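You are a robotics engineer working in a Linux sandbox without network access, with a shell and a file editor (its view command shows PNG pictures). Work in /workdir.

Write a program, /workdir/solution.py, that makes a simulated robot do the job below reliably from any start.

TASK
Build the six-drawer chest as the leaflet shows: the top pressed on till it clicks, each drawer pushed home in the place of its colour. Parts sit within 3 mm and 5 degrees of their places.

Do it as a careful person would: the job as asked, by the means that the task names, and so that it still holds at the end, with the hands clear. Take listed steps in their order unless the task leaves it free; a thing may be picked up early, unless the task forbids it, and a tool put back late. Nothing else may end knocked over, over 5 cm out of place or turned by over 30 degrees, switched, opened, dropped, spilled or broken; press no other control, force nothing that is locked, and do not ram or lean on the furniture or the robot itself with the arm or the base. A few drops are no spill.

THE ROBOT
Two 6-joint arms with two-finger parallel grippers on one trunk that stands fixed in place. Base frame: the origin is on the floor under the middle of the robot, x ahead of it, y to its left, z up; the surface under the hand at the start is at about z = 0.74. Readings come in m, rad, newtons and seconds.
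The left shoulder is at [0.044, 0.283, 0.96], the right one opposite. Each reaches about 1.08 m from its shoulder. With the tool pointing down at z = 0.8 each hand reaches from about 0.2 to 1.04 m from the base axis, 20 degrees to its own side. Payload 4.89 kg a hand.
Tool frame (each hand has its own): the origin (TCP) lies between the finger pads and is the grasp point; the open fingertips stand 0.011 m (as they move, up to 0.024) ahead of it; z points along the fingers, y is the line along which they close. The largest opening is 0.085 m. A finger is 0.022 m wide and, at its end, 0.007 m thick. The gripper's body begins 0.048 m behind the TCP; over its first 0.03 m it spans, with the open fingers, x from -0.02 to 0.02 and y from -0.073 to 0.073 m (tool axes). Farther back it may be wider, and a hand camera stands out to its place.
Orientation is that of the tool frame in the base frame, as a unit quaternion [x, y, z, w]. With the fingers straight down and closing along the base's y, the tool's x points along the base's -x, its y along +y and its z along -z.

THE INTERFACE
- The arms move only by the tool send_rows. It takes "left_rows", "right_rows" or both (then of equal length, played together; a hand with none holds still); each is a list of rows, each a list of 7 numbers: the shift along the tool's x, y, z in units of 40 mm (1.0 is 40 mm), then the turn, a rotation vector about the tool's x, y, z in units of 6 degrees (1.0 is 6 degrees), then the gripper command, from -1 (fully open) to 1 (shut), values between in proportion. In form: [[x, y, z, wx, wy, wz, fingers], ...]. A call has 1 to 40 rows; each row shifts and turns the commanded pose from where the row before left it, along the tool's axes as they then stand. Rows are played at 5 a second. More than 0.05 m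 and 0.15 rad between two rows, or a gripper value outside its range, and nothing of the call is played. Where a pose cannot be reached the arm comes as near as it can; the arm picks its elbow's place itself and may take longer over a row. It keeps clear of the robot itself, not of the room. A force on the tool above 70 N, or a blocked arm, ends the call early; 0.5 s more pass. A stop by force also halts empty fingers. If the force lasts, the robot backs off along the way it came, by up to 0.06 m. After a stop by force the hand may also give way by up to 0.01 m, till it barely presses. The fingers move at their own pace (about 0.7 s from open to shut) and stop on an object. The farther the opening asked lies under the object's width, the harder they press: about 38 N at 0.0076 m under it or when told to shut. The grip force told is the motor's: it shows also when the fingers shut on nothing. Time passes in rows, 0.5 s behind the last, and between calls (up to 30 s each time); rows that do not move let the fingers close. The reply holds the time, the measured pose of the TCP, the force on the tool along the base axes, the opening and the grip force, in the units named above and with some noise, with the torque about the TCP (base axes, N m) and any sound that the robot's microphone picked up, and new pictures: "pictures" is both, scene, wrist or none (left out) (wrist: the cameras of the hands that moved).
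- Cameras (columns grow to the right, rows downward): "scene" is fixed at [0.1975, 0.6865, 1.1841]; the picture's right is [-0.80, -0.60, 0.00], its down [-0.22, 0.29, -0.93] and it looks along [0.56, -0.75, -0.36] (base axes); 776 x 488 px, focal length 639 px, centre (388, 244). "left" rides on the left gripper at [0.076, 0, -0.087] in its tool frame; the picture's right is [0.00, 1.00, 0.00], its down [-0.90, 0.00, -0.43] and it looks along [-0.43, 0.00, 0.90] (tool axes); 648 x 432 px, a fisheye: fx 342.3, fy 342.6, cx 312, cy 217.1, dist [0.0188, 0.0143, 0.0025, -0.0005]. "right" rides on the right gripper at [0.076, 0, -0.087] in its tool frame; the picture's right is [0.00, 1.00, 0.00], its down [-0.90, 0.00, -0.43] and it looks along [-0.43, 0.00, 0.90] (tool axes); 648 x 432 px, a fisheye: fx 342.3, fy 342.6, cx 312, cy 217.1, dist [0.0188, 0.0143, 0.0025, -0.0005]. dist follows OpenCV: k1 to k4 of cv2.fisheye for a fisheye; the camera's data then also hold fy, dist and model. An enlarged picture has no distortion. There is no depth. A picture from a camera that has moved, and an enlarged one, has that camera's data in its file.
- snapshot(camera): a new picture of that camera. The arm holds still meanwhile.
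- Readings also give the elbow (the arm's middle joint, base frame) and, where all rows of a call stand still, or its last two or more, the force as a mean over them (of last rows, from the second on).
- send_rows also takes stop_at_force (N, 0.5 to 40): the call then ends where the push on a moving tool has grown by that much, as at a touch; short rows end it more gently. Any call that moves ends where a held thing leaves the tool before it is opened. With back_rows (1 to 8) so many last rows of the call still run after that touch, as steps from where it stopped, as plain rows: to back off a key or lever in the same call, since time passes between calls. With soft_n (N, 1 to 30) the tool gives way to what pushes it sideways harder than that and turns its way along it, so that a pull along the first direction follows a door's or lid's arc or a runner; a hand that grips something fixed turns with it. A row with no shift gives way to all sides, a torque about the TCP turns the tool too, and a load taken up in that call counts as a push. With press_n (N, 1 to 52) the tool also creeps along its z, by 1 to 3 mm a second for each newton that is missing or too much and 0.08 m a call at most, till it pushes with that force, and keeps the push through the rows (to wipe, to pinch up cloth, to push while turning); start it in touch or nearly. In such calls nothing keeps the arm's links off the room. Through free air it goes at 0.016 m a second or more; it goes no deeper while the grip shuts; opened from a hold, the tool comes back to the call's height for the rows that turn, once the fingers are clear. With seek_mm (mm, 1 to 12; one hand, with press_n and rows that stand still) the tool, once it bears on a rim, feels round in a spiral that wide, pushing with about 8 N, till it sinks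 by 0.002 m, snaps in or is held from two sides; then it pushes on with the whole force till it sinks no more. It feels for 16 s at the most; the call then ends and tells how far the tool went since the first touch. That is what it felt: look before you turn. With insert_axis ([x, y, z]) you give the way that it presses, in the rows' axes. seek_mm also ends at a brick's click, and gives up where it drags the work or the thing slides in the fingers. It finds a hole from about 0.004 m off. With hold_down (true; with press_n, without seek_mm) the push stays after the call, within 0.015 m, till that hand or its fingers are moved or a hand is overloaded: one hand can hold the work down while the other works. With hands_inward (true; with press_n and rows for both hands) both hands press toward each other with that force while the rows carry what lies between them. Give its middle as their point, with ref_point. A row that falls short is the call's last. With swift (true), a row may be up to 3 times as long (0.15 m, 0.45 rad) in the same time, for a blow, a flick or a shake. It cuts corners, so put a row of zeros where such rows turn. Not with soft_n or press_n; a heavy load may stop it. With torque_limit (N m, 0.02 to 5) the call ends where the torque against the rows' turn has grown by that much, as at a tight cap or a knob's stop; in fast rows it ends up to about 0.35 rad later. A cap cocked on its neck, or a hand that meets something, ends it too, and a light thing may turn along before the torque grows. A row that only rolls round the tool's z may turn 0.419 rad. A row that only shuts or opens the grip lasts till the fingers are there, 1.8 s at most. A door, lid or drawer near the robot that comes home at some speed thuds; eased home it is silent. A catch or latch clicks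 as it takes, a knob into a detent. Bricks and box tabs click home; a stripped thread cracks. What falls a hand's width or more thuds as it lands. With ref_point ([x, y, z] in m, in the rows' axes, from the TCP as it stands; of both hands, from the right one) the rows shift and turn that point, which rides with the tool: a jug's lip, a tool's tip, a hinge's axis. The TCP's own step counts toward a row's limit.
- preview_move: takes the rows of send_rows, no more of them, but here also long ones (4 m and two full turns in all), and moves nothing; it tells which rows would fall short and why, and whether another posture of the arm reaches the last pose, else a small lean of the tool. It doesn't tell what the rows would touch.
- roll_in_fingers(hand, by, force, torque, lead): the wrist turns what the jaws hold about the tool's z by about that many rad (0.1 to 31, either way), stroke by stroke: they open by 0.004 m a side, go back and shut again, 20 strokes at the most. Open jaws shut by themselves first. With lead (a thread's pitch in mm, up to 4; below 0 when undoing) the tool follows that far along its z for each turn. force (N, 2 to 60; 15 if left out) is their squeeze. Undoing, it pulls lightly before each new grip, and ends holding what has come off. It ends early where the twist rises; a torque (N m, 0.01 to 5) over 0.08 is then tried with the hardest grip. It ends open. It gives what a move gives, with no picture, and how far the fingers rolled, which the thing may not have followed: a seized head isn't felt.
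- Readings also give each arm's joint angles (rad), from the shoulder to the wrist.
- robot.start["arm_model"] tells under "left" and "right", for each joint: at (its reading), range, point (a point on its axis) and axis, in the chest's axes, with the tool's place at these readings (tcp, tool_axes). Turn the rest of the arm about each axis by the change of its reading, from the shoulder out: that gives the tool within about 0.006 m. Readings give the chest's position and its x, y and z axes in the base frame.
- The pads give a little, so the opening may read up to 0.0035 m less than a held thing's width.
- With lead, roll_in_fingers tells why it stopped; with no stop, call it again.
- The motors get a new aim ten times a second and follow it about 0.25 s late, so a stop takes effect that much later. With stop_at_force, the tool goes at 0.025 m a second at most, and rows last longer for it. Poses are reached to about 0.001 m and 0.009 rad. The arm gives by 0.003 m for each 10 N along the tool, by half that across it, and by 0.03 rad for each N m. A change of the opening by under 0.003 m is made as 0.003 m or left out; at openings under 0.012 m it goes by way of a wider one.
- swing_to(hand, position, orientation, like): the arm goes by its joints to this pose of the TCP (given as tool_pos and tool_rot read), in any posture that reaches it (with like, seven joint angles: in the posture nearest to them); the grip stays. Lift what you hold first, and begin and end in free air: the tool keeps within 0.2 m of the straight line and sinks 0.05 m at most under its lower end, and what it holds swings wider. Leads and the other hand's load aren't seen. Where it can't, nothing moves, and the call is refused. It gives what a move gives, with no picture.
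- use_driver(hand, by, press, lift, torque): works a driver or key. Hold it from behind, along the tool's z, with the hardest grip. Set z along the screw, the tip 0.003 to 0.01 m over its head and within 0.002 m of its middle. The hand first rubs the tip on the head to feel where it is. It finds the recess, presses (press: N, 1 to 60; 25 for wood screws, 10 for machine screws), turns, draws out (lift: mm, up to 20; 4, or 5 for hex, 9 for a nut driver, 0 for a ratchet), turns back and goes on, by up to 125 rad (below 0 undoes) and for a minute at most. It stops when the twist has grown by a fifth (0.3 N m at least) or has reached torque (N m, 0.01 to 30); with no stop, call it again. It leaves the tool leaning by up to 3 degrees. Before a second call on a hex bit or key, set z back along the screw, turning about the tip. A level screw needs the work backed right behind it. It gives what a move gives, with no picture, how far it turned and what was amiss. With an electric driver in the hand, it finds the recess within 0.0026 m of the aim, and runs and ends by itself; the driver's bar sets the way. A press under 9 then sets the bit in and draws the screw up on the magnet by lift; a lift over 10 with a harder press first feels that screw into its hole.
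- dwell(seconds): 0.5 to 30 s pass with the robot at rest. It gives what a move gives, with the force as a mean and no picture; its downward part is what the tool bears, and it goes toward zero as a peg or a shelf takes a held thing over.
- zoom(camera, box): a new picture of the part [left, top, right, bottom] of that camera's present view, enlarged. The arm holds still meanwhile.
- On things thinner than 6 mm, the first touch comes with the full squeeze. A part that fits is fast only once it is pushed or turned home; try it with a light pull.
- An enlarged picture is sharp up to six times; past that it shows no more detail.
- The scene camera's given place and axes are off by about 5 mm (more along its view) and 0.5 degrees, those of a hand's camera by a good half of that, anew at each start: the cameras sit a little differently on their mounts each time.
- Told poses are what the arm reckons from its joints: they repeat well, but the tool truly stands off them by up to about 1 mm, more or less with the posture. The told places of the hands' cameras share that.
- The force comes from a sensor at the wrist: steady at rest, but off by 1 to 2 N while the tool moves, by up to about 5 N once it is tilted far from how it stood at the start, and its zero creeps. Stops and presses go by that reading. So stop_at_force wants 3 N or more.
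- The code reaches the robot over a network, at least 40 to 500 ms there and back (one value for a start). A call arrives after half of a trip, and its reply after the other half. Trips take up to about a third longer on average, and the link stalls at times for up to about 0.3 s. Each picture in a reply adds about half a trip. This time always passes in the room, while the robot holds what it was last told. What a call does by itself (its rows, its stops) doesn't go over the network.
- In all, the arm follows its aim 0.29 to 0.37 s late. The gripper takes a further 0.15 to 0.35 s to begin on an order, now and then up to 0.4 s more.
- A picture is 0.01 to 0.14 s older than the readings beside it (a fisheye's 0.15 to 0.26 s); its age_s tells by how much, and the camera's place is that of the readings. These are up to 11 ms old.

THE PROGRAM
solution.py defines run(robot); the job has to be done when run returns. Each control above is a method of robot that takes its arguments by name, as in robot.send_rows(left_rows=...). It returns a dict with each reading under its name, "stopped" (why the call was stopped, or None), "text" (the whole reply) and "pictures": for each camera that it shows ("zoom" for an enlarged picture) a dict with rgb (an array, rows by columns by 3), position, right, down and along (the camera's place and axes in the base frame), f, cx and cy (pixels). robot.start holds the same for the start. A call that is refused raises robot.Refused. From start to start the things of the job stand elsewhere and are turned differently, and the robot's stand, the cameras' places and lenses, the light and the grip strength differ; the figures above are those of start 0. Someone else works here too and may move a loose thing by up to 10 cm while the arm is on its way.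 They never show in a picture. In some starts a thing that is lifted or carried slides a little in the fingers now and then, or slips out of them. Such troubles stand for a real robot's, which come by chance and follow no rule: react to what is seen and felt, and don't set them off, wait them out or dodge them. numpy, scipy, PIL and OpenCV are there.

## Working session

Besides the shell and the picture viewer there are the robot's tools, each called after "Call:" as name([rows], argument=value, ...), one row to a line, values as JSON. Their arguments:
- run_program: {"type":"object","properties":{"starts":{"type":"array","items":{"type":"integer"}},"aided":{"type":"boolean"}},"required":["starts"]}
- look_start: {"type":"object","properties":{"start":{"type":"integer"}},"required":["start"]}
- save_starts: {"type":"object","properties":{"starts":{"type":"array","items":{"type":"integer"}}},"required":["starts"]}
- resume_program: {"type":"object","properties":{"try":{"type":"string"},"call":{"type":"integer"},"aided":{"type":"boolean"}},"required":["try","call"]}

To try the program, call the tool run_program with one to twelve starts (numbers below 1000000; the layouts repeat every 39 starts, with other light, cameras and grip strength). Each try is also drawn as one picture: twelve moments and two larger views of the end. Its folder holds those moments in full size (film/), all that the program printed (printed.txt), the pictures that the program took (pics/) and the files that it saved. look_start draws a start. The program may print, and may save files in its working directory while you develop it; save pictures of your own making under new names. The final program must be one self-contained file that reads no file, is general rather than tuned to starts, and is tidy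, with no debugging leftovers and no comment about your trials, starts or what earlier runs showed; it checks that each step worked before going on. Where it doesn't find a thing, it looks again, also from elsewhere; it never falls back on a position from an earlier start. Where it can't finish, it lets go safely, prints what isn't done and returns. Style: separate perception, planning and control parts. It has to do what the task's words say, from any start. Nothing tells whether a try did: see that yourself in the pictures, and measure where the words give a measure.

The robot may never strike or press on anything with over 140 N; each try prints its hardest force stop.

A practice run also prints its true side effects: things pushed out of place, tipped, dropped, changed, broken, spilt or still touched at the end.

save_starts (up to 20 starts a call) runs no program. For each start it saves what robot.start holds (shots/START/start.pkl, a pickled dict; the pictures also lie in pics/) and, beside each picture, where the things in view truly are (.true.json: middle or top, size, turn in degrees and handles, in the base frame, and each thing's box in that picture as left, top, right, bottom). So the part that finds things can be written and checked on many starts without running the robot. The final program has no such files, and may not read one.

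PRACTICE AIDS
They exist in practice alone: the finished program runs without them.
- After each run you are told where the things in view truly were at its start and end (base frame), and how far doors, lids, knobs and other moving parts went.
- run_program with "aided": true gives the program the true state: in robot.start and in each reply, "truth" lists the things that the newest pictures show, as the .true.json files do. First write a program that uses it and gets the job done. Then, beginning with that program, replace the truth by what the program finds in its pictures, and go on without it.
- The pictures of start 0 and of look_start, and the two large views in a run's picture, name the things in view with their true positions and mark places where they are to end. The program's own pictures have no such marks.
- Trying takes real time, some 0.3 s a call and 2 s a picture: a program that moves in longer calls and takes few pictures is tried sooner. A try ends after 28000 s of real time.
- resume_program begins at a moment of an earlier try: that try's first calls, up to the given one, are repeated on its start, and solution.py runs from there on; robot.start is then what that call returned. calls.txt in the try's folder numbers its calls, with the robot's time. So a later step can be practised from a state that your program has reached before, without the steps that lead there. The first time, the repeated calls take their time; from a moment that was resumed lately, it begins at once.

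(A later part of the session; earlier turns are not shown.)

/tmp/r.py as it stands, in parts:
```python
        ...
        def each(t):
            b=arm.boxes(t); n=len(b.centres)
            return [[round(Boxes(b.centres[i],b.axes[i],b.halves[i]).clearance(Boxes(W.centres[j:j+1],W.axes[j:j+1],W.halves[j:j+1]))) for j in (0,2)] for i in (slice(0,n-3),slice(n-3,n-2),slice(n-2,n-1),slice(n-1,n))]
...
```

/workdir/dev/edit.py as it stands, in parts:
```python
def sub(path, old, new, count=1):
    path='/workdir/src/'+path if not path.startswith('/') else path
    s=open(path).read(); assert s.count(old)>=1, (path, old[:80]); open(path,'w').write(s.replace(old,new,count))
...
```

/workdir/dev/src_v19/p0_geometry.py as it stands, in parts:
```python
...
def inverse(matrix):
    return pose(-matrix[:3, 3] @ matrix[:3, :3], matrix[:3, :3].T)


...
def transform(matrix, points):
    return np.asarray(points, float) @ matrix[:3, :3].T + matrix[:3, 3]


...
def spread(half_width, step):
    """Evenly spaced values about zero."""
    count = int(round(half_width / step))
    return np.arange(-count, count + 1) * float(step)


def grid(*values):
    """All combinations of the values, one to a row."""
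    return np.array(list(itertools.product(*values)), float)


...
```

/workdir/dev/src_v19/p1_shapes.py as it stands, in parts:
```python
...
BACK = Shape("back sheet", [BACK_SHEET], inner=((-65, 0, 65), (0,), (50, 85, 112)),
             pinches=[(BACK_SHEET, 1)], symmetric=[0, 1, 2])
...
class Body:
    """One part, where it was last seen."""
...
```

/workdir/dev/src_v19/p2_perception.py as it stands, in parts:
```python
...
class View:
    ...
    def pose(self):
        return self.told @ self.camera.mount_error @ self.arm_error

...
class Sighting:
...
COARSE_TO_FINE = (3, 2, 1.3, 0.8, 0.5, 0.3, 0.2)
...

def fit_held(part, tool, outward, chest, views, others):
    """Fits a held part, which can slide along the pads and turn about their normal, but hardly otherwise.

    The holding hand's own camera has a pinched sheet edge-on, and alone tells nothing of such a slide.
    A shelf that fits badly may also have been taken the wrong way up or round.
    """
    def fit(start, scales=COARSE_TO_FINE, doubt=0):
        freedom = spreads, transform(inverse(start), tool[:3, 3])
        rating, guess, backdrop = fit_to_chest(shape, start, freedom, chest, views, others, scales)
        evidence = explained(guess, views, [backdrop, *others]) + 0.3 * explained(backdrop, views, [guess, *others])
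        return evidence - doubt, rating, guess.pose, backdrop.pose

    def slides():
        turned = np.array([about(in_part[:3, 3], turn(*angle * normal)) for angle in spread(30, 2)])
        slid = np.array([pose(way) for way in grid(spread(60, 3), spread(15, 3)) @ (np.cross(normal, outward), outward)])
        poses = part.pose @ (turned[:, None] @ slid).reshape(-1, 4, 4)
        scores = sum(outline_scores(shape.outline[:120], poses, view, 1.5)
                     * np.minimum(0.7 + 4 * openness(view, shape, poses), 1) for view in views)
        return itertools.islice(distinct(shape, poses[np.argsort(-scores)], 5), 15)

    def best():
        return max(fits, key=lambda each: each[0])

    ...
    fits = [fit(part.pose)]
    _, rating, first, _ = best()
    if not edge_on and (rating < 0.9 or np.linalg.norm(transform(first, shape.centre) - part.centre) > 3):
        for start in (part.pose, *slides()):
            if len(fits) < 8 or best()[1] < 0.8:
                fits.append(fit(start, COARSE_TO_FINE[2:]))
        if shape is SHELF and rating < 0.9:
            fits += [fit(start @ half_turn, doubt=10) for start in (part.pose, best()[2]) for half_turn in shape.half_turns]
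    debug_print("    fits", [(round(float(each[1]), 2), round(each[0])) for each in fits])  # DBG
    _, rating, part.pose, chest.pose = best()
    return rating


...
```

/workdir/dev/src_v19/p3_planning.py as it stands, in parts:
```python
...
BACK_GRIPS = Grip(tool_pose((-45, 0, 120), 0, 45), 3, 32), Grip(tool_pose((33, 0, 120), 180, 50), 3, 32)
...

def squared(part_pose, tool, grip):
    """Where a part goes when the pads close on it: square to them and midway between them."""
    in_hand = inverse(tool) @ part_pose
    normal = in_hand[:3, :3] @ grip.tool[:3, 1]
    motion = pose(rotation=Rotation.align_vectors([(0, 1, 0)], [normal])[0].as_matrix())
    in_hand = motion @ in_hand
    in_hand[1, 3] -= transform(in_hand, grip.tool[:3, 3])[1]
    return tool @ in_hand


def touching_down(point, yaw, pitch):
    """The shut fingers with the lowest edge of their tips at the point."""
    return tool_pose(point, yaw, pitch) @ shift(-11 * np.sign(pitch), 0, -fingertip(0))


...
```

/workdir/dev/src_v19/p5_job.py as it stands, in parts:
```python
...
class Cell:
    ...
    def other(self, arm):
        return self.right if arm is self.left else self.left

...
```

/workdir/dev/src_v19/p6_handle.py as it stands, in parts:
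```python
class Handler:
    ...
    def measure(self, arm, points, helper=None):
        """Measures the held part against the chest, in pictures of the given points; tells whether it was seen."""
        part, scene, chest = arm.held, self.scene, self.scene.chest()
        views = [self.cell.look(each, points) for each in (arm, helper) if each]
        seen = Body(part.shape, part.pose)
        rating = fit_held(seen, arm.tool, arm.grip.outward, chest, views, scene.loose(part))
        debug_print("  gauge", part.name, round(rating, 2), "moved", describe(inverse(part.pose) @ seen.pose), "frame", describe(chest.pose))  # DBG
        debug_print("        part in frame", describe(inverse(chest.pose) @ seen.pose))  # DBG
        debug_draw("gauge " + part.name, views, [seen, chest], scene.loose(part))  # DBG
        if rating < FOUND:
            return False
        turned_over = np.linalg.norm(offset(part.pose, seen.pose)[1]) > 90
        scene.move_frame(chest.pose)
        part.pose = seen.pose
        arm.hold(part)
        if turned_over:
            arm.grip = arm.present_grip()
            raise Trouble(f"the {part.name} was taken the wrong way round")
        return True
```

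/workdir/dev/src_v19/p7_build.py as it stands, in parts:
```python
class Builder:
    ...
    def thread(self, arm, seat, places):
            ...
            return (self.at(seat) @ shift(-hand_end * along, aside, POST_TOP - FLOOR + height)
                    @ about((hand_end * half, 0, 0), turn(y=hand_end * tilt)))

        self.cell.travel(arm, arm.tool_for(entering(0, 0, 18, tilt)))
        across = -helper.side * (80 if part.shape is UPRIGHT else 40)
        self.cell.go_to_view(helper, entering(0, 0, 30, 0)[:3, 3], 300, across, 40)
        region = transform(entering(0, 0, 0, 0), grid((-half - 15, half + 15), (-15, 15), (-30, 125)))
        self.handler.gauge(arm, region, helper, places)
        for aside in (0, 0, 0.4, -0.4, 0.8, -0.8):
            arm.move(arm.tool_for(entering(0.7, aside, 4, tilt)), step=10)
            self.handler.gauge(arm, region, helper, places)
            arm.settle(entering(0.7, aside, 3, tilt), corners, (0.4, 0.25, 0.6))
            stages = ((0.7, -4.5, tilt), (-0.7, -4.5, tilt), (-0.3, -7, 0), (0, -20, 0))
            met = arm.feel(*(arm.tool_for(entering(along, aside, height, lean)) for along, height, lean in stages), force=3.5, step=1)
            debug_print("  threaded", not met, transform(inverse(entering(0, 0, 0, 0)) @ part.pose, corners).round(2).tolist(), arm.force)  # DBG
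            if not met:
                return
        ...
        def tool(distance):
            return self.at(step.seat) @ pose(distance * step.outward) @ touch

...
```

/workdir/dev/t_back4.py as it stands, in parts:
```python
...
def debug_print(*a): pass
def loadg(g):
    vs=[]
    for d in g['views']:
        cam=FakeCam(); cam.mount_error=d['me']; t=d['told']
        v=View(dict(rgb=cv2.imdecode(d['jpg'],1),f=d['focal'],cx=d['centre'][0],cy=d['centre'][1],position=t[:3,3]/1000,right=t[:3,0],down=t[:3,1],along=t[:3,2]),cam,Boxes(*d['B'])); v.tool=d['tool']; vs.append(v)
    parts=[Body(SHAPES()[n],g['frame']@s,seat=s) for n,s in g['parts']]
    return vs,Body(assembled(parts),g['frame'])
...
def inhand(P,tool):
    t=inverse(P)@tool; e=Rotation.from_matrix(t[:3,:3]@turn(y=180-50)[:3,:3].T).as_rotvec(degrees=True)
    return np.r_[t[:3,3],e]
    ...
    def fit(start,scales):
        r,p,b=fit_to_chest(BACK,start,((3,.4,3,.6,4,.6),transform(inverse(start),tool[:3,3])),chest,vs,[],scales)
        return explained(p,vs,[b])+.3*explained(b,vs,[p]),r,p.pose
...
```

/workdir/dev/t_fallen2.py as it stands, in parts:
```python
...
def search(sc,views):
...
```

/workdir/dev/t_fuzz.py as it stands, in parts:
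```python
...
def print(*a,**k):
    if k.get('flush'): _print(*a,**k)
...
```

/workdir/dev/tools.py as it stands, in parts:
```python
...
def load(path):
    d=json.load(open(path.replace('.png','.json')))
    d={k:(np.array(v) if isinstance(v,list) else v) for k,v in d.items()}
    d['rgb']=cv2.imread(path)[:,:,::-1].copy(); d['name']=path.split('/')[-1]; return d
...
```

```bash
cd /workdir && python3 - <<'E'
import sys; sys.path.insert(0,'dev')
from edit import *
s=open('src/p3_planning.py').read()
a=s.index('def squared('); b=s.index('def touching_down')
fn=s[a:b].rstrip()+'\n'
open('src/p3_planning.py','w').write(s[:a]+s[b:])
open('src/p1_shapes.py','a').write('\n\n'+fn)
sub('p2_perception.py','def fit_held(part, tool, outward, chest, views, others):','def fit_held(part, tool, grip, chest, views, others):')
sub('p2_perception.py',"""        slid = np.array([pose(way) for way in grid(spread(60, 3), spread(15, 3)) @ (np.cross(normal, outward), outward)])
""","""        directions = np.cross(normal, grip.outward), grip.outward
        slid = np.array([pose(way) for way in grid(spread(60, 3), spread(15, 3)) @ directions])
""")
sub('p2_perception.py',"""    debug_print("    fits", [(round(float(each[1]), 2), round(each[0])) for each in fits])  # DBG
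""","""    if shape is BACK and not edge_on:
        square = squared(best()[2], tool, grip)
        fits += [fit(square @ pose(way), COARSE_TO_FINE[4:], doubt=2) for way in 1.5 * grid((-1, 0, 1), (0,), (-1, 0, 1))]
    debug_print("    fits", [(round(float(each[1]), 2), round(each[0])) for each in fits])  # DBG
""")
sub('p2_perception.py',"""    A shelf that fits badly may also have been taken the wrong way up or round.
""","""    A shelf that fits badly may also have been taken the wrong way up or round. The back sheet's two
    faces lie so close together that a fit may take the edges of one for those of the other.
""")
sub('p6_handle.py','fit_held(seen, arm.tool, arm.grip.outward,','fit_held(seen, arm.tool, arm.grip,')
E
cat > dev/t_back5.py <<'E'
"""the new held fit on the stored back sheet gauges, in sequence"""
__name__='x'
exec(open('/workdir/dev/t_back4.py').read())
prev=None; diffs=[]
for g in pickle.load(open(sys.argv[1],'rb')):
    vs,chest=loadg(g); tool=vs[0].tool
    if (inverse(g['frame'])@g['got'])[0,3]<30: prev=None; continue
    start=g['expected'] if prev is None or prev[0]!=g['run'] else tool@prev[1]
    b=Body(BACK,start); t=time.time()
    r=fit_held(b,tool,BACK_GRIPS[1],chest,vs,[])
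    print(g['run'],g['file'][:4],'%.2f'%g['rating'],inhand(g['got'],tool),'| %.2f'%r,inhand(b.pose,tool),g['after'][9:14],'%.1fs'%(time.time()-t),flush=True)
    if prev and prev[0]==g['run'] and g['after']:
        c=np.array([(-75.5,0,0),(75.5,0,0)])
        diffs.append([(transform(inverse(n)@tool@o,c)-c)[:,:2].ravel() for n,o in ((b.pose,prev[1]),(g['got'],prev[2]))])
    prev=g['run'],inverse(tool)@b.pose,inverse(tool)@g['got']
d=np.array(diffs); print('rms new/old',np.sqrt((d**2).mean(0)),'max',np.abs(d).max(0))
E
export OMP_NUM_THREADS=1; time (python3 dev/t_back5.py /tmp/backA.pkl > /tmp/A.txt &  python3 dev/t_back5.py /tmp/backB.pkl > /tmp/B.txt; wait); cat /tmp/A.txt /tmp/B.txt | sed 's/  */ /g; s/_start/ /' | grep "^036\|^029 90\|^030 2[158]\|rms\|^ \["
```

```text
029 90 d019 0.82 [ 33.46 0.08 122.19 -0.1 -0.03 179.4 ] | 0.87 [ 33.3 -0.05 120.84 -0.18 -0.01 179.43] 2.9s
029 90 d020 0.84 [ 32.93 0.09 121.75 -0.22 -0.17 179.38] | 0.85 [ 33.32 0.02 120.33 -0.31 -0.11 179.41] False 2.7s
029 90 d021 0.84 [ 33.38 -0.15 122.36 -0.35 -0.34 179.42] | 0.84 [ 32.9 -0.13 122.05 -0.33 -0.3 179.41] 2.7s
029 90 d022 0.83 [ 33.3 -0.39 122.68 -0.41 -0.41 179.47] | 0.84 [ 33.5 -0.22 122.4 -0.3 -0.26 179.42] False 2.7s
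029 90 d023 0.84 [ 32.94 -0.06 122.15 -0.39 -0.22 179.38] | 0.86 [ 33.34 0.02 120.52 -0.37 -0.1 179.4 ] 3.8s
029 90 d024 0.84 [ 32.94 -0.21 122.17 -0.33 -0.31 179.42] | 0.92 [ 32.33 -0.44 122.25 0.07 0.02 179.55] False 3.9s
029 90 d025 0.87 [ 32.54 -0.31 121.99 0.02 0.34 179.84] | 0.85 [ 32.99 -0.34 122.21 -0.47 -0.22 179.43] 3.2s
029 90 d026 0.83 [ 32.93 -0.06 121.86 -0.38 -0.21 179.37] | 0.86 [ 32.92 0.01 120.28 -0.45 -0.12 179.39] True 3.6s
036 18 d013 0.87 [ 34.6 0.37 121.74 0.69 -0.05 179.74] | 0.88 [ 34.33 0.09 120.87 0.38 -0.27 179.78] 2.4s
036 18 d014 0.83 [ 36.26 0.9 121.13 0.21 -0.37 178.68] | 0.84 [ 34.04 -0.02 121.78 0.17 -0.5 179.89] False 2.4s
036 18 d015 0.83 [ 35.96 1. 121.6 -1.33 -0.38 178.69] | 0.84 [ 33.82 -0.08 122. -1.48 -0.49 179.86] 3.2s
036 18 d016 0.82 [ 35.99 1.04 121.71 -1.45 -0.36 178.68] | 0.80 [ 34.25 0.09 122.54 -1.12 -0.11 179.81] False 3.2s
036 18 d017 0.82 [ 35.92 1.18 121.95 -3.22 -0.31 178.66] | 0.86 [ 33.61 0.05 122.21 -3.31 -0.42 179.85] 2.4s
036 18 d018 0.82 [ 35.98 1.05 122. -3.26 -0.28 178.64] | 0.83 [ 34.06 0.16 122.91 -2.96 -0.09 179.84] False 2.7s
036 18 d019 0.79 [ 35.91 1.25 121.96 -3.21 -0.28 178.63] | 0.80 [ 34.08 0.25 122.85 -2.87 -0.13 179.84] 3.1s
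036 18 d020 0.80 [ 35.78 0.86 122.49 -3.43 -0.38 178.67] | 0.82 [ 34. 0.21 122.91 -2.91 -0.01 179.85] False 3.4s
036 18 d021 0.77 [ 35.97 1.49 122.04 -5.37 -0.04 178.48] | 0.86 [ 33.34 0.08 122.48 5.41 0.25 -179.9 ] 3.2s
036 18 d022 0.75 [ 36.07 1.51 121.91 -5.32 -0.05 178.47] | 0.83 [ 33.8 0.19 123.39 -5.01 -0.03 179.88] False 3.0s
036 18 d023 0.78 [ 35.81 1.55 121.96 -5.3 -0.14 178.5 ] | 0.80 [ 33.61 0.3 123.29 -5.01 -0.12 179.85] 4.5s
036 18 d024 0.76 [ 36. 1.47 122.04 -5.19 -0.03 178.5 ] | 0.83 [ 33.81 0.34 123.27 -4.91 0.05 179.88] False 3.0s
036 18 d025 0.75 [ 36.22 1.44 122.06 -5.17 0.08 178.49] | 0.83 [ 33.87 0.31 123.37 -4.87 0.1 179.91] 3.4s
036 18 d031 0.88 [ 33.16 0.42 122.26 0.62 0.02 179.83] | 0.89 [ 32.8 0.14 121.27 0.29 -0.23 179.87] 3.4s
036 18 d032 0.83 [ 32.3 0.16 122.08 0.02 -0.39 179.94] | 0.80 [ 32.78 0.13 121.4 0.44 -0.28 179.94] True 4.8s
rms new/old [[0.54 0.4 0.54 0.28]
 [0.59 0.72 0.58 0.26]] max [[1.61 1.57 1.61 0.74]
 [2.32 2.99 2.29 0.65]]
030 21 d019 0.84 [ 34.23 0.2 119.61 0.21 -0.09 179.39] | 0.85 [ 34.21 0.18 119.72 0.2 -0.09 179.39] 4.5s
030 21 d020 0.89 [ 32.01 0.19 119.95 -0.64 -0.38 -179.55] | 0.89 [ 32.02 0.27 119.93 -0.65 -0.37 -179.55] True 4.4s
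030 25 d019 0.81 [ 32.37 0.35 119.77 -0.65 0.13 179.96] | 0.82 [ 32.36 0.36 119.75 -0.67 0.12 179.97] 2.8s
030 25 d020 0.87 [ 33.16 0.1 121.62 0.39 -0.89 -179.91] | 0.88 [ 32.71 0.06 121.6 0.35 -0.69 -179.73] True 2.9s
030 28 d019 0.91 [ 31.78 -0.2 121.13 -0.25 -0.6 -179.95] | 0.94 [ 31.7 -0.23 121.18 -0.26 -0.58 -179.89] 1.0s
030 28 d020 0.83 [ 31.72 -0.15 119.63 -0.2 -0.09 179.82] | 0.91 [ 31.85 -0.25 121.29 -0.33 -0.52 -179.88] False 3.2s
030 28 d021 0.85 [ 31.55 -0.23 120.8 -0.25 -0.55 -179.9 ] | 0.88 [ 31.16 -0.27 121.24 -0.16 -0.32 -179.71] 3.4s
030 28 d022 0.88 [ 31.41 -0.44 121.34 -0.34 -0.53 -179.85] | 0.81 [ 31.38 -0.05 120.58 -0.25 -0.63 -179.93] False 3.9s
030 28 d023 0.90 [ 31.23 -0.26 119.31 0.38 0.23 -179.95] | 0.88 [ 32.47 -0.16 119.9 -0.16 -0.23 179.97] 3.7s
030 28 d024 0.91 [ 31.07 -0.16 120.95 -0.23 -0.49 -179.87] | 0.91 [ 31.17 -0.14 120.84 -0.23 -0.46 -179.89] True 3.7s
rms new/old [[0.7 0.68 0.71 0.27]
 [0.69 0.81 0.7 0.4 ]] max [[2.77 2.54 2.8 0.84]
 [2.77 2.67 2.8 1.17]]
real	2m20.579s
user	3m45.264s
sys	0m8.898s
```

```bash
cd /workdir && python3 - <<'E'
import sys; sys.path.insert(0,'dev')
from edit import *
sub('p7_build.py','for aside in (0, 0, 0.4, -0.4, 0.8, -0.8):','for aside in (0, 0, 0.5, -0.5, 0.9, -0.9, 0.5, -0.5):')
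E
cat dev/plan_all.sh; time sh dev/plan_all.sh 2>&1 | tail -40 | cut -c1-200; python3 dev/build.py; wc -l solution.py
```

```text
cd /workdir; (python3 dev/t_plan.py 0 1 2 3 4 5 6 7 8 9 > /tmp/a.txt 2>&1 & python3 dev/t_plan.py 10 11 12 13 14 15 16 17 18 19 > /tmp/b.txt 2>&1; wait); cat /tmp/a.txt /tmp/b.txt | cut -c1-260
0 15 ok 807 s 8 ['l>', 'moved(-157,-10)', 'moved(-157,-10)']
1 15 ok 833 s 7 ['l>', 'moved(-157,-10)', 'moved(-157,-10)']
2 15 ok 833 s 9 ['l>', 'moved(-157,-10)', 'moved(-157,-10)', 'moved(-158,-8)']
3 15 ok 789 s 8 ['l>', 'moved(-157,-10)']
4 15 ok 808 s 11 ['l>', 'moved(-157,-10)', 'moved(-157,-10)']
5 15 ok 847 s 15 ['l>', 'moved(-157,-10)', 'moved(-157,-10)', 'moved(-157,-10)']
6 15 ok 818 s 14 ['l>', 'detour2', 'detour5', 'moved(-157,-10)', 'moved(-157,-10)']
7 15 ok 843 s 12 ['l>', 'moved(-157,-10)', 'moved(-157,-10)', 'moved(-157,-10)']
8 15 ok 842 s 10 ['l>', 'moved(-157,-10)', 'moved(-157,-10)', 'moved(-158,-12)']
9 15 ok 810 s 10 ['l>', 'moved(-157,-10)', 'moved(-157,-10)']
10 15 ok 796 s 10 ['l>', 'detour2', 'moved(-157,-10)']
11 15 ok 798 s 8 ['l>', 'moved(-157,-10)']
12 15 ok 812 s 7 ['l>', 'moved(-157,-10)', 'moved(-157,-10)']
13 15 ok 796 s 13 ['l>', 'detour2', 'detour5', 'moved(-157,-10)']
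14 15 ok 830 s 11 ['l>', 'moved(-157,-10)', 'moved(-157,-10)']
15 15 ok 855 s 10 ['l>', 'moved(-157,-10)', 'moved(-158,-12)', 'moved(-157,-10)']
16 15 ok 804 s 10 ['l>', 'moved(-157,-10)']
17 15 ok 823 s 11 ['l>', 'moved(-157,-10)', 'moved(-157,-10)']
18 15 ok 798 s 13 ['l>', 'detour2', 'moved(-157,-10)']
19 15 ok 876 s 15 ['l>', 'moved(-157,-10)', 'moved(-157,-10)', 'moved(-157,-10)', 'moved(-157,-10)']
2577 lines
2577 solution.py
real	1m49.144s
user	3m32.279s
sys	0m0.181s
```

Call:
run_program(starts=[59,60,61,62,63,64,65,66,67,96])

```text
start 59: the program ran to its end; ended at 1328 s after 532 calls; force stops 0; side effects: none; picture: runs/037_start59/film.png
truly, at the start (base frame, m): ribbed upright middle [0.9, 0.14, 0.811], turned -90.0 degrees; ribbed upright middle [0.9, 0.202, 0.811], turned -90.0 degrees; ribbed upright middle [0.9, 0.264, 0.811], turned -90.0 degrees; back sheet middle [0.88, 0.341, 0.811], turned 0.0 degrees; chest shelf middle [0.722, 0.102, 0.763], turned -90.0 degrees; chest shelf middle [0.722, 0.188, 0.763], turned -90.0 degrees; chest shelf middle [0.722, 0.274, 0.763], turned -90.0 degrees; chest shelf middle [0.722, 0.36, 0.763], turned -90.0 degrees; small yellow drawer middle [0.899, -0.262, 0.77], turned -90.0 degrees; small blue drawer middle [0.729, -0.17, 0.77], turned -90.0 degrees; small blue drawer middle [0.899, -0.354, 0.77], turned -90.0 degrees; small red drawer middle [0.899, -0.17, 0.77], turned -90.0 degrees; small red drawer middle [0.711, -0.407, 0.77], turned 146.0 degrees; small yellow drawer middle [0.729, -0.262, 0.77], turned -90.0 degrees; chest top middle [0.711, -0.02, 0.77], turned -90.0 degrees
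truly, at the end (base frame, m): ribbed upright middle [0.866, -0.086, 0.821], turned -90.0 degrees; ribbed upright middle [0.865, -0.02, 0.821], turned -90.0 degrees; ribbed upright middle [0.865, 0.046, 0.821], turned -90.0 degrees; back sheet middle [0.922, -0.02, 0.821], turned -90.0 degrees; chest shelf middle [0.863, 0.012, 0.799], turned -90.0 degrees; chest shelf middle [0.863, -0.053, 0.799], turned -90.0 degrees; chest shelf middle [0.863, 0.013, 0.84], turned -90.0 degrees; chest shelf middle [0.863, -0.052, 0.84], turned -90.0 degrees; small yellow drawer middle [0.852, 0.014, 0.78], turned -90.0 degrees; small blue drawer middle [0.852, -0.053, 0.78], turned -90.0 degrees; small blue drawer middle [0.851, 0.014, 0.821], turned -90.0 degrees; small red drawer middle [0.851, 0.014, 0.862], turned -90.0 degrees; small red drawer middle [0.852, -0.053, 0.821], turned -90.0 degrees; small yellow drawer middle [0.852, -0.053, 0.862], turned -90.0 degrees; chest top middle [0.867, -0.02, 0.9], turned -90.0 degrees
the middle left drawer: the blue drawer is no longer where it was
The chest is built.

start 60: the program ran to its end; ended at 1332 s after 626 calls; force stops 0; side effects: none; picture: runs/037_start60/film.png
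truly, at the start (base frame, m): ribbed upright middle [0.9, 0.04, 0.811], turned -90.0 degrees; ribbed upright middle [0.9, 0.102, 0.811], turned -90.0 degrees; ribbed upright middle [0.9, 0.164, 0.811], turned -90.0 degrees; back sheet middle [0.88, 0.241, 0.811], turned 0.0 degrees; chest shelf middle [0.722, 0.002, 0.763], turned -90.0 degrees; chest shelf middle [0.722, 0.088, 0.763], turned -90.0 degrees; chest shelf middle [0.722, 0.174, 0.763], turned -90.0 degrees; chest shelf middle [0.722, 0.26, 0.763], turned -90.0 degrees; small yellow drawer middle [0.904, -0.36, 0.77], turned 99.0 degrees; small blue drawer middle [0.729, -0.27, 0.77], turned -90.0 degrees; small blue drawer middle [0.876, -0.542, 0.77], turned 172.0 degrees; small red drawer middle [0.899, -0.27, 0.77], turned -90.0 degrees; small red drawer middle [0.734, -0.529, 0.77], turned 69.0 degrees; small yellow drawer middle [0.715, -0.401, 0.77], turned 65.0 degrees; chest top middle [0.711, -0.12, 0.77], turned -90.0 degrees
truly, at the end (base frame, m): ribbed upright middle [0.866, -0.186, 0.821], turned -90.0 degrees; ribbed upright middle [0.866, -0.12, 0.821], turned -90.0 degrees; ribbed upright middle [0.866, -0.055, 0.821], turned -90.0 degrees; back sheet middle [0.922, -0.12, 0.821], turned -90.0 degrees; chest shelf middle [0.863, -0.087, 0.799], turned -90.0 degrees; chest shelf middle [0.863, -0.154, 0.799], turned -90.0 degrees; chest shelf middle [0.863, -0.087, 0.84], turned -90.0 degrees; chest shelf middle [0.864, -0.153, 0.84], turned -90.0 degrees; small yellow drawer middle [0.852, -0.153, 0.862], turned -90.0 degrees; small blue drawer middle [0.853, -0.153, 0.78], turned -90.0 degrees; small blue drawer middle [0.852, -0.088, 0.821], turned -90.0 degrees; small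 red drawer middle [0.853, -0.087, 0.862], turned -90.0 degrees; small red drawer middle [0.852, -0.154, 0.821], turned -90.0 degrees; small yellow drawer middle [0.852, -0.087, 0.78], turned -90.0 degrees; chest top middle [0.867, -0.12, 0.9], turned -90.0 degrees
the upper left shelf: the shelf slipped out of the left hand
the middle right drawer: the red drawer slipped out of the right hand
the top right drawer: the yellow drawer slipped out of the right hand
The chest is built.

start 61: the program ran to its end; ended at 1210 s after 572 calls; force stops 0; side effects: none; picture: runs/037_start61/film.png
truly, at the start (base frame, m): ribbed upright middle [0.85, 0.09, 0.811], turned -90.0 degrees; ribbed upright middle [0.85, 0.152, 0.811], turned -90.0 degrees; ribbed upright middle [0.85, 0.214, 0.811], turned -90.0 degrees; back sheet middle [0.83, 0.291, 0.811], turned 0.0 degrees; chest shelf middle [0.672, 0.052, 0.763], turned -90.0 degrees; chest shelf middle [0.672, 0.138, 0.763], turned -90.0 degrees; chest shelf middle [0.672, 0.224, 0.763], turned -90.0 degrees; chest shelf middle [0.672, 0.31, 0.763], turned -90.0 degrees; small yellow drawer middle [0.849, -0.312, 0.77], turned -90.0 degrees; small blue drawer middle [0.679, -0.22, 0.77], turned -90.0 degrees; small blue drawer middle [0.849, -0.404, 0.77], turned -90.0 degrees; small red drawer middle [0.849, -0.22, 0.77], turned -90.0 degrees; small red drawer middle [0.773, -0.489, 0.77], turned -99.0 degrees; small yellow drawer middle [0.659, -0.339, 0.77], turned 48.0 degrees; chest top middle [0.661, -0.07, 0.77], turned -90.0 degrees; chest kit board middle [0.755, -0.07, 0.758], turned -90.0 degrees
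truly, at the end (base frame, m): ribbed upright middle [0.816, -0.136, 0.821], turned -90.0 degrees; ribbed upright middle [0.816, -0.071, 0.821], turned -90.0 degrees; ribbed upright middle [0.816, -0.005, 0.821], turned -90.0 degrees; back sheet middle [0.873, -0.07, 0.821], turned -90.0 degrees; chest shelf middle [0.814, -0.037, 0.799], turned -90.0 degrees; chest shelf middle [0.814, -0.104, 0.799], turned -90.0 degrees; chest shelf middle [0.814, -0.037, 0.84], turned -90.0 degrees; chest shelf middle [0.814, -0.103, 0.84], turned -90.0 degrees; small yellow drawer middle [0.802, -0.037, 0.78], turned -90.0 degrees; small blue drawer middle [0.803, -0.103, 0.78], turned -90.0 degrees; small blue drawer middle [0.803, -0.036, 0.821], turned -90.0 degrees; small red drawer middle [0.803, -0.037, 0.862], turned -90.0 degrees; small red drawer middle [0.803, -0.104, 0.821], turned -90.0 degrees; small yellow drawer middle [0.803, -0.102, 0.862], turned -90.0 degrees; chest top middle [0.817, -0.07, 0.9], turned -90.0 degrees
the upper left shelf: the shelf slipped out of the left hand
the middle right drawer: the red drawer slipped out of the right hand
The chest is built.

start 62: the program ran to its end; ended at 1111 s after 541 calls; force stops 0; side effects: none; picture: runs/037_start62/film.png
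truly, at the start (base frame, m): ribbed upright middle [0.85, 0.14, 0.811], turned -90.0 degrees; ribbed upright middle [0.85, 0.202, 0.811], turned -90.0 degrees; ribbed upright middle [0.85, 0.264, 0.811], turned -90.0 degrees; back sheet middle [0.83, 0.341, 0.811], turned 0.0 degrees; chest shelf middle [0.672, 0.102, 0.763], turned -90.0 degrees; chest shelf middle [0.672, 0.188, 0.763], turned -90.0 degrees; chest shelf middle [0.672, 0.274, 0.763], turned -90.0 degrees; chest shelf middle [0.672, 0.36, 0.763], turned -90.0 degrees; small yellow drawer middle [0.824, -0.255, 0.77], turned -92.0 degrees; small blue drawer middle [0.679, -0.17, 0.77], turned -90.0 degrees; small blue drawer middle [0.851, -0.434, 0.77], turned 12.0 degrees; small red drawer middle [0.849, -0.17, 0.77], turned -90.0 degrees; small red drawer middle [0.722, -0.435, 0.77], turned -44.0 degrees; small yellow drawer middle [0.679, -0.262, 0.77], turned -90.0 degrees; chest top middle [0.661, -0.02, 0.77], turned -90.0 degrees; chest frame middle [0.816, -0.02, 0.821], turned -90.0 degrees
truly, at the end (base frame, m): ribbed upright middle [0.815, -0.086, 0.821], turned -90.0 degrees; ribbed upright middle [0.814, -0.02, 0.821], turned -90.0 degrees; ribbed upright middle [0.815, 0.046, 0.821], turned -90.0 degrees; back sheet middle [0.872, -0.02, 0.821], turned -90.0 degrees; chest shelf middle [0.813, 0.013, 0.799], turned -90.0 degrees; chest shelf middle [0.813, -0.053, 0.799], turned -90.0 degrees; chest shelf middle [0.813, 0.012, 0.84], turned -90.0 degrees; chest shelf middle [0.812, -0.053, 0.84], turned -90.0 degrees; small yellow drawer middle [0.802, 0.013, 0.78], turned -90.0 degrees; small blue drawer middle [0.802, -0.053, 0.78], turned -90.0 degrees; small blue drawer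 middle [0.802, 0.013, 0.821], turned -90.0 degrees; small red drawer middle [0.802, 0.013, 0.862], turned -90.0 degrees; small red drawer middle [0.802, -0.053, 0.821], turned -90.0 degrees; small yellow drawer middle [0.802, -0.053, 0.862], turned -90.0 degrees; chest top middle [0.816, -0.02, 0.9], turned -90.0 degrees
The chest is built.

start 63: the program ran to its end; ended at 1154 s after 522 calls; force stops 0; side effects: none; picture: runs/037_start63/film.png
truly, at the start (base frame, m): ribbed upright middle [0.85, 0.09, 0.811], turned -90.0 degrees; ribbed upright middle [0.85, 0.152, 0.811], turned -90.0 degrees; ribbed upright middle [0.85, 0.214, 0.811], turned -90.0 degrees; back sheet middle [0.83, 0.291, 0.811], turned 0.0 degrees; chest shelf middle [0.672, 0.052, 0.763], turned -90.0 degrees; chest shelf middle [0.672, 0.138, 0.763], turned -90.0 degrees; chest shelf middle [0.672, 0.224, 0.763], turned -90.0 degrees; chest shelf middle [0.672, 0.31, 0.763], turned -90.0 degrees; small yellow drawer middle [0.849, -0.312, 0.77], turned -90.0 degrees; small blue drawer middle [0.679, -0.22, 0.77], turned -90.0 degrees; small blue drawer middle [0.849, -0.404, 0.77], turned -90.0 degrees; small red drawer middle [0.849, -0.22, 0.77], turned -90.0 degrees; small red drawer middle [0.617, -0.48, 0.77], turned -109.0 degrees; small yellow drawer middle [0.639, -0.316, 0.77], turned 86.0 degrees; chest top middle [0.661, -0.07, 0.77], turned -90.0 degrees
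truly, at the end (base frame, m): ribbed upright middle [0.816, -0.135, 0.821], turned -90.0 degrees; ribbed upright middle [0.816, -0.07, 0.821], turned -90.0 degrees; ribbed upright middle [0.816, -0.005, 0.821], turned -90.0 degrees; back sheet middle [0.873, -0.07, 0.821], turned -90.0 degrees; chest shelf middle [0.814, -0.037, 0.799], turned -90.0 degrees; chest shelf middle [0.814, -0.102, 0.799], turned -90.0 degrees; chest shelf middle [0.814, -0.038, 0.84], turned -90.0 degrees; chest shelf middle [0.814, -0.102, 0.84], turned -90.0 degrees; small yellow drawer middle [0.803, -0.038, 0.78], turned -90.0 degrees; small blue drawer middle [0.803, -0.103, 0.78], turned -90.0 degrees; small blue drawer middle [0.803, -0.036, 0.821], turned -90.0 degrees; small red drawer middle [0.803, -0.038, 0.862], turned -90.0 degrees; small red drawer middle [0.802, -0.103, 0.821], turned -90.0 degrees; small yellow drawer middle [0.803, -0.104, 0.862], turned -90.0 degrees; chest top middle [0.817, -0.07, 0.9], turned -90.0 degrees
The chest is built.

start 64: the program ran to its end; ended at 1134 s after 503 calls; force stops 0; side effects: none; picture: runs/037_start64/film.png
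truly, at the start (base frame, m): ribbed upright middle [0.9, 0.09, 0.811], turned -90.0 degrees; ribbed upright middle [0.9, 0.152, 0.811], turned -90.0 degrees; ribbed upright middle [0.9, 0.214, 0.811], turned -90.0 degrees; back sheet middle [0.88, 0.291, 0.811], turned 0.0 degrees; chest shelf middle [0.722, 0.052, 0.763], turned -90.0 degrees; chest shelf middle [0.722, 0.138, 0.763], turned -90.0 degrees; chest shelf middle [0.722, 0.224, 0.763], turned -90.0 degrees; chest shelf middle [0.722, 0.31, 0.763], turned -90.0 degrees; small yellow drawer middle [0.899, -0.312, 0.77], turned -90.0 degrees; small blue drawer middle [0.729, -0.22, 0.77], turned -90.0 degrees; small blue drawer middle [0.876, -0.444, 0.77], turned 3.0 degrees; small red drawer middle [0.899, -0.22, 0.77], turned -90.0 degrees; small red drawer middle [0.726, -0.477, 0.77], turned 156.0 degrees; small yellow drawer middle [0.729, -0.312, 0.77], turned -90.0 degrees; chest top middle [0.711, -0.07, 0.77], turned -90.0 degrees
truly, at the end (base frame, m): ribbed upright middle [0.866, -0.135, 0.821], turned -90.0 degrees; ribbed upright middle [0.866, -0.07, 0.821], turned -90.0 degrees; ribbed upright middle [0.866, -0.005, 0.821], turned -90.0 degrees; back sheet middle [0.922, -0.07, 0.821], turned -90.0 degrees; chest shelf middle [0.863, -0.037, 0.799], turned -90.0 degrees; chest shelf middle [0.864, -0.103, 0.799], turned -90.0 degrees; chest shelf middle [0.864, -0.037, 0.84], turned -91.0 degrees; chest shelf middle [0.864, -0.103, 0.84], turned -90.0 degrees; small yellow drawer middle [0.853, -0.037, 0.78], turned -90.0 degrees; small blue drawer middle [0.852, -0.103, 0.78], turned -90.0 degrees; small blue drawer middle [0.853, -0.037, 0.821], turned -90.0 degrees; small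 red drawer middle [0.853, -0.037, 0.862], turned -90.0 degrees; small red drawer middle [0.852, -0.103, 0.821], turned -90.0 degrees; small yellow drawer middle [0.852, -0.103, 0.862], turned -90.0 degrees; chest top middle [0.867, -0.07, 0.901], turned -90.0 degrees
The chest is built.

start 65: the program ran to its end; ended at 1270 s after 578 calls; force stops 0; side effects: none; picture: runs/037_start65/film.png
truly, at the start (base frame, m): ribbed upright middle [0.9, 0.14, 0.811], turned -90.0 degrees; ribbed upright middle [0.9, 0.202, 0.811], turned -90.0 degrees; ribbed upright middle [0.9, 0.264, 0.811], turned -90.0 degrees; back sheet middle [0.88, 0.341, 0.811], turned 0.0 degrees; chest shelf middle [0.722, 0.102, 0.763], turned -90.0 degrees; chest shelf middle [0.722, 0.188, 0.763], turned -90.0 degrees; chest shelf middle [0.722, 0.274, 0.763], turned -90.0 degrees; chest shelf middle [0.722, 0.36, 0.763], turned -90.0 degrees; small yellow drawer middle [0.899, -0.262, 0.77], turned -90.0 degrees; small blue drawer middle [0.729, -0.17, 0.77], turned -90.0 degrees; small blue drawer middle [0.856, -0.395, 0.77], turned 11.0 degrees; small red drawer middle [0.902, -0.187, 0.77], turned -91.0 degrees; small red drawer middle [0.673, -0.386, 0.77], turned 80.0 degrees; small yellow drawer middle [0.729, -0.262, 0.77], turned -90.0 degrees; chest top middle [0.68, -0.029, 0.77], turned -94.0 degrees; chest frame middle [0.866, -0.02, 0.821], turned -90.0 degrees
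truly, at the end (base frame, m): ribbed upright middle [0.866, -0.086, 0.821], turned -90.0 degrees; ribbed upright middle [0.865, -0.02, 0.821], turned -90.0 degrees; ribbed upright middle [0.866, 0.045, 0.821], turned -90.0 degrees; back sheet middle [0.922, -0.02, 0.821], turned -90.0 degrees; chest shelf middle [0.864, 0.013, 0.799], turned -90.0 degrees; chest shelf middle [0.864, -0.053, 0.799], turned -90.0 degrees; chest shelf middle [0.864, 0.013, 0.84], turned -90.0 degrees; chest shelf middle [0.863, -0.053, 0.84], turned -90.0 degrees; small yellow drawer middle [0.852, -0.052, 0.862], turned -90.0 degrees; small blue drawer middle [0.852, -0.053, 0.78], turned -90.0 degrees; small blue drawer middle [0.852, 0.014, 0.821], turned -90.0 degrees; small red drawer middle [0.852, -0.054, 0.821], turned -90.0 degrees; small red drawer middle [0.852, 0.013, 0.862], turned -90.0 degrees; small yellow drawer middle [0.852, 0.012, 0.78], turned -91.0 degrees; chest top middle [0.867, -0.02, 0.9], turned -90.0 degrees
the top left drawer: the red drawer slipped out of the right hand
the top left drawer: the red drawer slipped out of the right hand
the top right drawer: the yellow drawer slipped out of the right hand
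The chest is built.

start 66: the program ran to its end; ended at 1347 s after 623 calls; force stops 0; side effects: none; picture: runs/037_start66/film.png
truly, at the start (base frame, m): ribbed upright middle [0.9, -0.01, 0.811], turned -90.0 degrees; ribbed upright middle [0.9, 0.052, 0.811], turned -90.0 degrees; ribbed upright middle [0.9, 0.114, 0.811], turned -90.0 degrees; back sheet middle [0.88, 0.191, 0.811], turned 0.0 degrees; chest shelf middle [0.722, -0.048, 0.763], turned -90.0 degrees; chest shelf middle [0.722, 0.038, 0.763], turned -90.0 degrees; chest shelf middle [0.722, 0.124, 0.763], turned -90.0 degrees; chest shelf middle [0.722, 0.21, 0.763], turned -90.0 degrees; small yellow drawer middle [0.9, -0.412, 0.77], turned -90.0 degrees; small blue drawer middle [0.73, -0.32, 0.77], turned -90.0 degrees; small blue drawer middle [0.836, -0.5, 0.77], turned 93.0 degrees; small red drawer middle [0.9, -0.32, 0.77], turned -90.0 degrees; small red drawer middle [0.837, -0.594, 0.77], turned 89.0 degrees; small yellow drawer middle [0.641, -0.501, 0.77], turned -172.0 degrees; chest top middle [0.711, -0.17, 0.77], turned -90.0 degrees
truly, at the end (base frame, m): ribbed upright middle [0.866, -0.236, 0.821], turned -90.0 degrees; ribbed upright middle [0.866, -0.17, 0.821], turned -90.0 degrees; ribbed upright middle [0.866, -0.104, 0.821], turned -90.0 degrees; back sheet middle [0.923, -0.17, 0.821], turned -90.0 degrees; chest shelf middle [0.864, -0.138, 0.799], turned -90.0 degrees; chest shelf middle [0.864, -0.203, 0.799], turned -90.0 degrees; chest shelf middle [0.863, -0.138, 0.84], turned -90.0 degrees; chest shelf middle [0.863, -0.203, 0.84], turned -90.0 degrees; small yellow drawer middle [0.853, -0.137, 0.78], turned -90.0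 degrees; small blue drawer middle [0.853, -0.203, 0.78], turned -90.0 degrees; small blue drawer middle [0.852, -0.137, 0.821], turned -90.0 degrees; small red drawer middle [0.853, -0.137, 0.862], turned -90.0 degrees; small red drawer middle [0.852, -0.203, 0.821], turned -90.0 degrees; small yellow drawer middle [0.853, -0.202, 0.862], turned -90.0 degrees; chest top middle [0.867, -0.17, 0.9], turned -90.0 degrees
The chest is built.

start 67: the program ran to its end; ended at 1061 s after 508 calls; force stops 0; side effects: none; picture: runs/037_start67/film.png
truly, at the start (base frame, m): ribbed upright middle [0.85, 0.04, 0.811], turned -90.0 degrees; ribbed upright middle [0.85, 0.102, 0.811], turned -90.0 degrees; ribbed upright middle [0.85, 0.164, 0.811], turned -90.0 degrees; back sheet middle [0.83, 0.241, 0.811], turned 0.0 degrees; chest shelf middle [0.672, 0.002, 0.763], turned -90.0 degrees; chest shelf middle [0.672, 0.088, 0.763], turned -90.0 degrees; chest shelf middle [0.672, 0.174, 0.763], turned -90.0 degrees; chest shelf middle [0.672, 0.26, 0.763], turned -90.0 degrees; small yellow drawer middle [0.849, -0.362, 0.77], turned -90.0 degrees; small blue drawer middle [0.679, -0.27, 0.77], turned -90.0 degrees; small blue drawer middle [0.859, -0.526, 0.77], turned -179.0 degrees; small red drawer middle [0.849, -0.27, 0.77], turned -90.0 degrees; small red drawer middle [0.693, -0.483, 0.77], turned 114.0 degrees; small yellow drawer middle [0.679, -0.362, 0.77], turned -90.0 degrees; chest top middle [0.661, -0.12, 0.77], turned -90.0 degrees; chest kit board middle [0.755, -0.12, 0.758], turned -90.0 degrees
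truly, at the end (base frame, m): ribbed upright middle [0.816, -0.186, 0.821], turned -90.0 degrees; ribbed upright middle [0.816, -0.12, 0.821], turned -90.0 degrees; ribbed upright middle [0.816, -0.054, 0.821], turned -90.0 degrees; back sheet middle [0.872, -0.12, 0.821], turned -90.0 degrees; chest shelf middle [0.814, -0.088, 0.799], turned -90.0 degrees; chest shelf middle [0.814, -0.153, 0.799], turned -90.0 degrees; chest shelf middle [0.814, -0.087, 0.84], turned -90.0 degrees; chest shelf middle [0.814, -0.153, 0.84], turned -90.0 degrees; small yellow drawer middle [0.802, -0.088, 0.78], turned -90.0 degrees; small blue drawer middle [0.803, -0.153, 0.78], turned -90.0 degrees; small blue drawer middle [0.803, -0.086, 0.821], turned -90.0 degrees; small red drawer middle [0.802, -0.086, 0.862], turned -90.0 degrees; small red drawer middle [0.803, -0.152, 0.821], turned -90.0 degrees; small yellow drawer middle [0.803, -0.153, 0.862], turned -90.0 degrees; chest top middle [0.817, -0.12, 0.9], turned -90.0 degrees
The chest is built.

start 96: the program ran to its end; ended at 1215 s after 540 calls; force stops 0; side effects: none; picture: runs/037_start96/film.png
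truly, at the start (base frame, m): ribbed upright middle [0.85, 0.04, 0.811], turned -90.0 degrees; ribbed upright middle [0.85, 0.102, 0.811], turned -90.0 degrees; ribbed upright middle [0.85, 0.164, 0.811], turned -90.0 degrees; back sheet middle [0.83, 0.241, 0.811], turned 0.0 degrees; chest shelf middle [0.672, 0.002, 0.763], turned -90.0 degrees; chest shelf middle [0.672, 0.088, 0.763], turned -90.0 degrees; chest shelf middle [0.672, 0.174, 0.763], turned -90.0 degrees; chest shelf middle [0.672, 0.26, 0.763], turned -90.0 degrees; small yellow drawer middle [0.849, -0.362, 0.77], turned -90.0 degrees; small blue drawer middle [0.629, -0.269, 0.77], turned -71.0 degrees; small blue drawer middle [0.874, -0.518, 0.77], turned -36.0 degrees; small red drawer middle [0.849, -0.27, 0.77], turned -90.0 degrees; small red drawer middle [0.73, -0.522, 0.77], turned 139.0 degrees; small yellow drawer middle [0.679, -0.362, 0.77], turned -90.0 degrees; chest top middle [0.661, -0.12, 0.77], turned -90.0 degrees
truly, at the end (base frame, m): ribbed upright middle [0.816, -0.186, 0.821], turned -90.0 degrees; ribbed upright middle [0.816, -0.12, 0.821], turned -90.0 degrees; ribbed upright middle [0.816, -0.054, 0.821], turned -90.0 degrees; back sheet middle [0.872, -0.12, 0.821], turned -90.0 degrees; chest shelf middle [0.813, -0.088, 0.799], turned -90.0 degrees; chest shelf middle [0.812, -0.154, 0.799], turned -90.0 degrees; chest shelf middle [0.813, -0.088, 0.84], turned -90.0 degrees; chest shelf middle [0.813, -0.154, 0.84], turned -90.0 degrees; small yellow drawer middle [0.802, -0.088, 0.78], turned -90.0 degrees; small blue drawer middle [0.801, -0.153, 0.78], turned -90.0 degrees; small blue drawer middle [0.803, -0.088, 0.821], turned -90.0 degrees;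 small red drawer middle [0.801, -0.088, 0.862], turned -90.0 degrees; small red drawer middle [0.802, -0.154, 0.821], turned -90.0 degrees; small yellow drawer middle [0.802, -0.153, 0.862], turned -90.0 degrees; chest top middle [0.817, -0.12, 0.9], turned -90.0 degrees
the middle left drawer: the blue drawer is no longer where it was
The chest is built.
```

View /workdir/runs/037_start60/film.png

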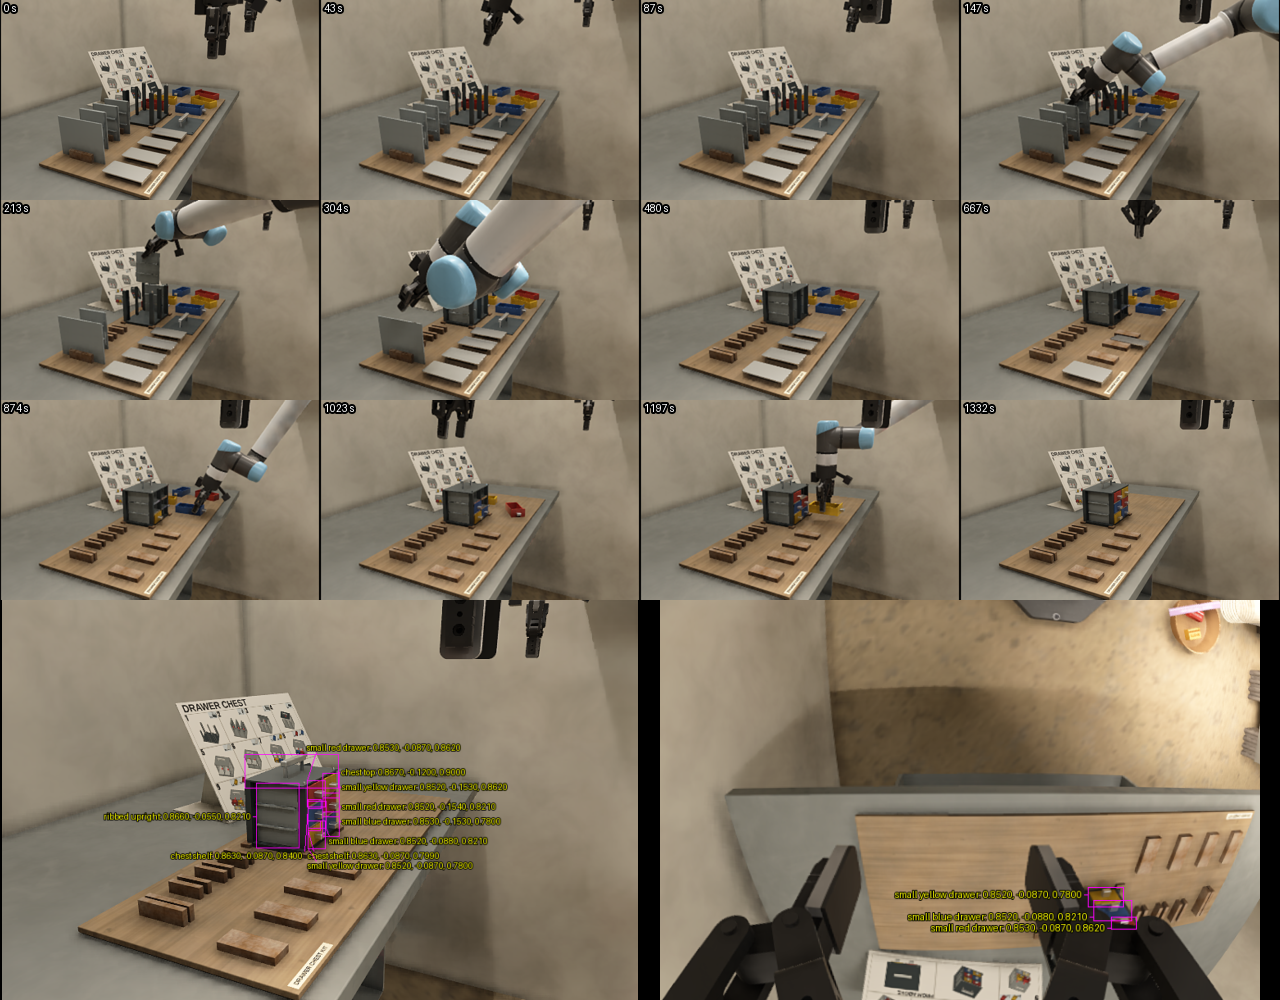

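```bash
cd /workdir && cp -r src dev/src_v20 && python3 - <<'E'
import glob,re,collections, numpy as np
for runs in ('037',):
    c=collections.defaultdict(list); rat=collections.defaultdict(list)
    for f in sorted(glob.glob(f'runs/{runs}_*/log.txt')):
        step=None;n=0; s=0
        for l in open(f):
            m=re.search(r'STEP the (.*) \w+$',l)
            if m: step=m[1]; n=0
            m=re.search(r'gauge ([a-z ]+) ([\d.]+) moved',l)
            if m: rat[m[1].split()[-1]].append(float(m[2]))
            if 'threaded False' in l: n+=1
            if 'threaded True' in l: c['back' if 'back' in step else 'upright'].append(n); n=0
            if 'slid True' in l: c['slid met'].append(f.split('/')[1][-2:]+step)
    print(runs,dict(c))
    print({k:np.percentile(v,(0,10,50,90)).round(2).tolist() for k,v in rat.items()})
E
grep -h "heard" runs/037_*/log.txt | sed 's/.*heard/heard/' | cut -c1-60 | sort | uniq -c | sort -rn | head; grep -l LEANT runs/037_*/printed.txt
```

```text
037 {'upright': [0, 0, 0, 0, 0, 0, 0, 0, 0, 0, 0, 0, 0, 0, 0, 0, 0, 0, 0, 0, 0, 0, 0, 0, 0, 0, 0, 0, 0, 0], 'back': [1, 0, 0, 0, 0, 0, 0, 6, 0, 0]}
{'upright': [0.84, 0.89, 0.92, 0.94], 'sheet': [0.8, 0.83, 0.89, 0.95], 'top': [0.79, 0.9, 0.93, 0.95], 'shelf': [0.95, 0.96, 0.99, 1.0], 'drawer': [0.85, 0.93, 0.97, 0.99]}
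     10 heard: snap
      1 heard: thud / stopped in row 6 (right hand): the held thing 
      1 heard: thud / stopped in row 5 (right hand): the held thing 
      1 heard: thud / stopped in row 12 (right hand): the held thing
```

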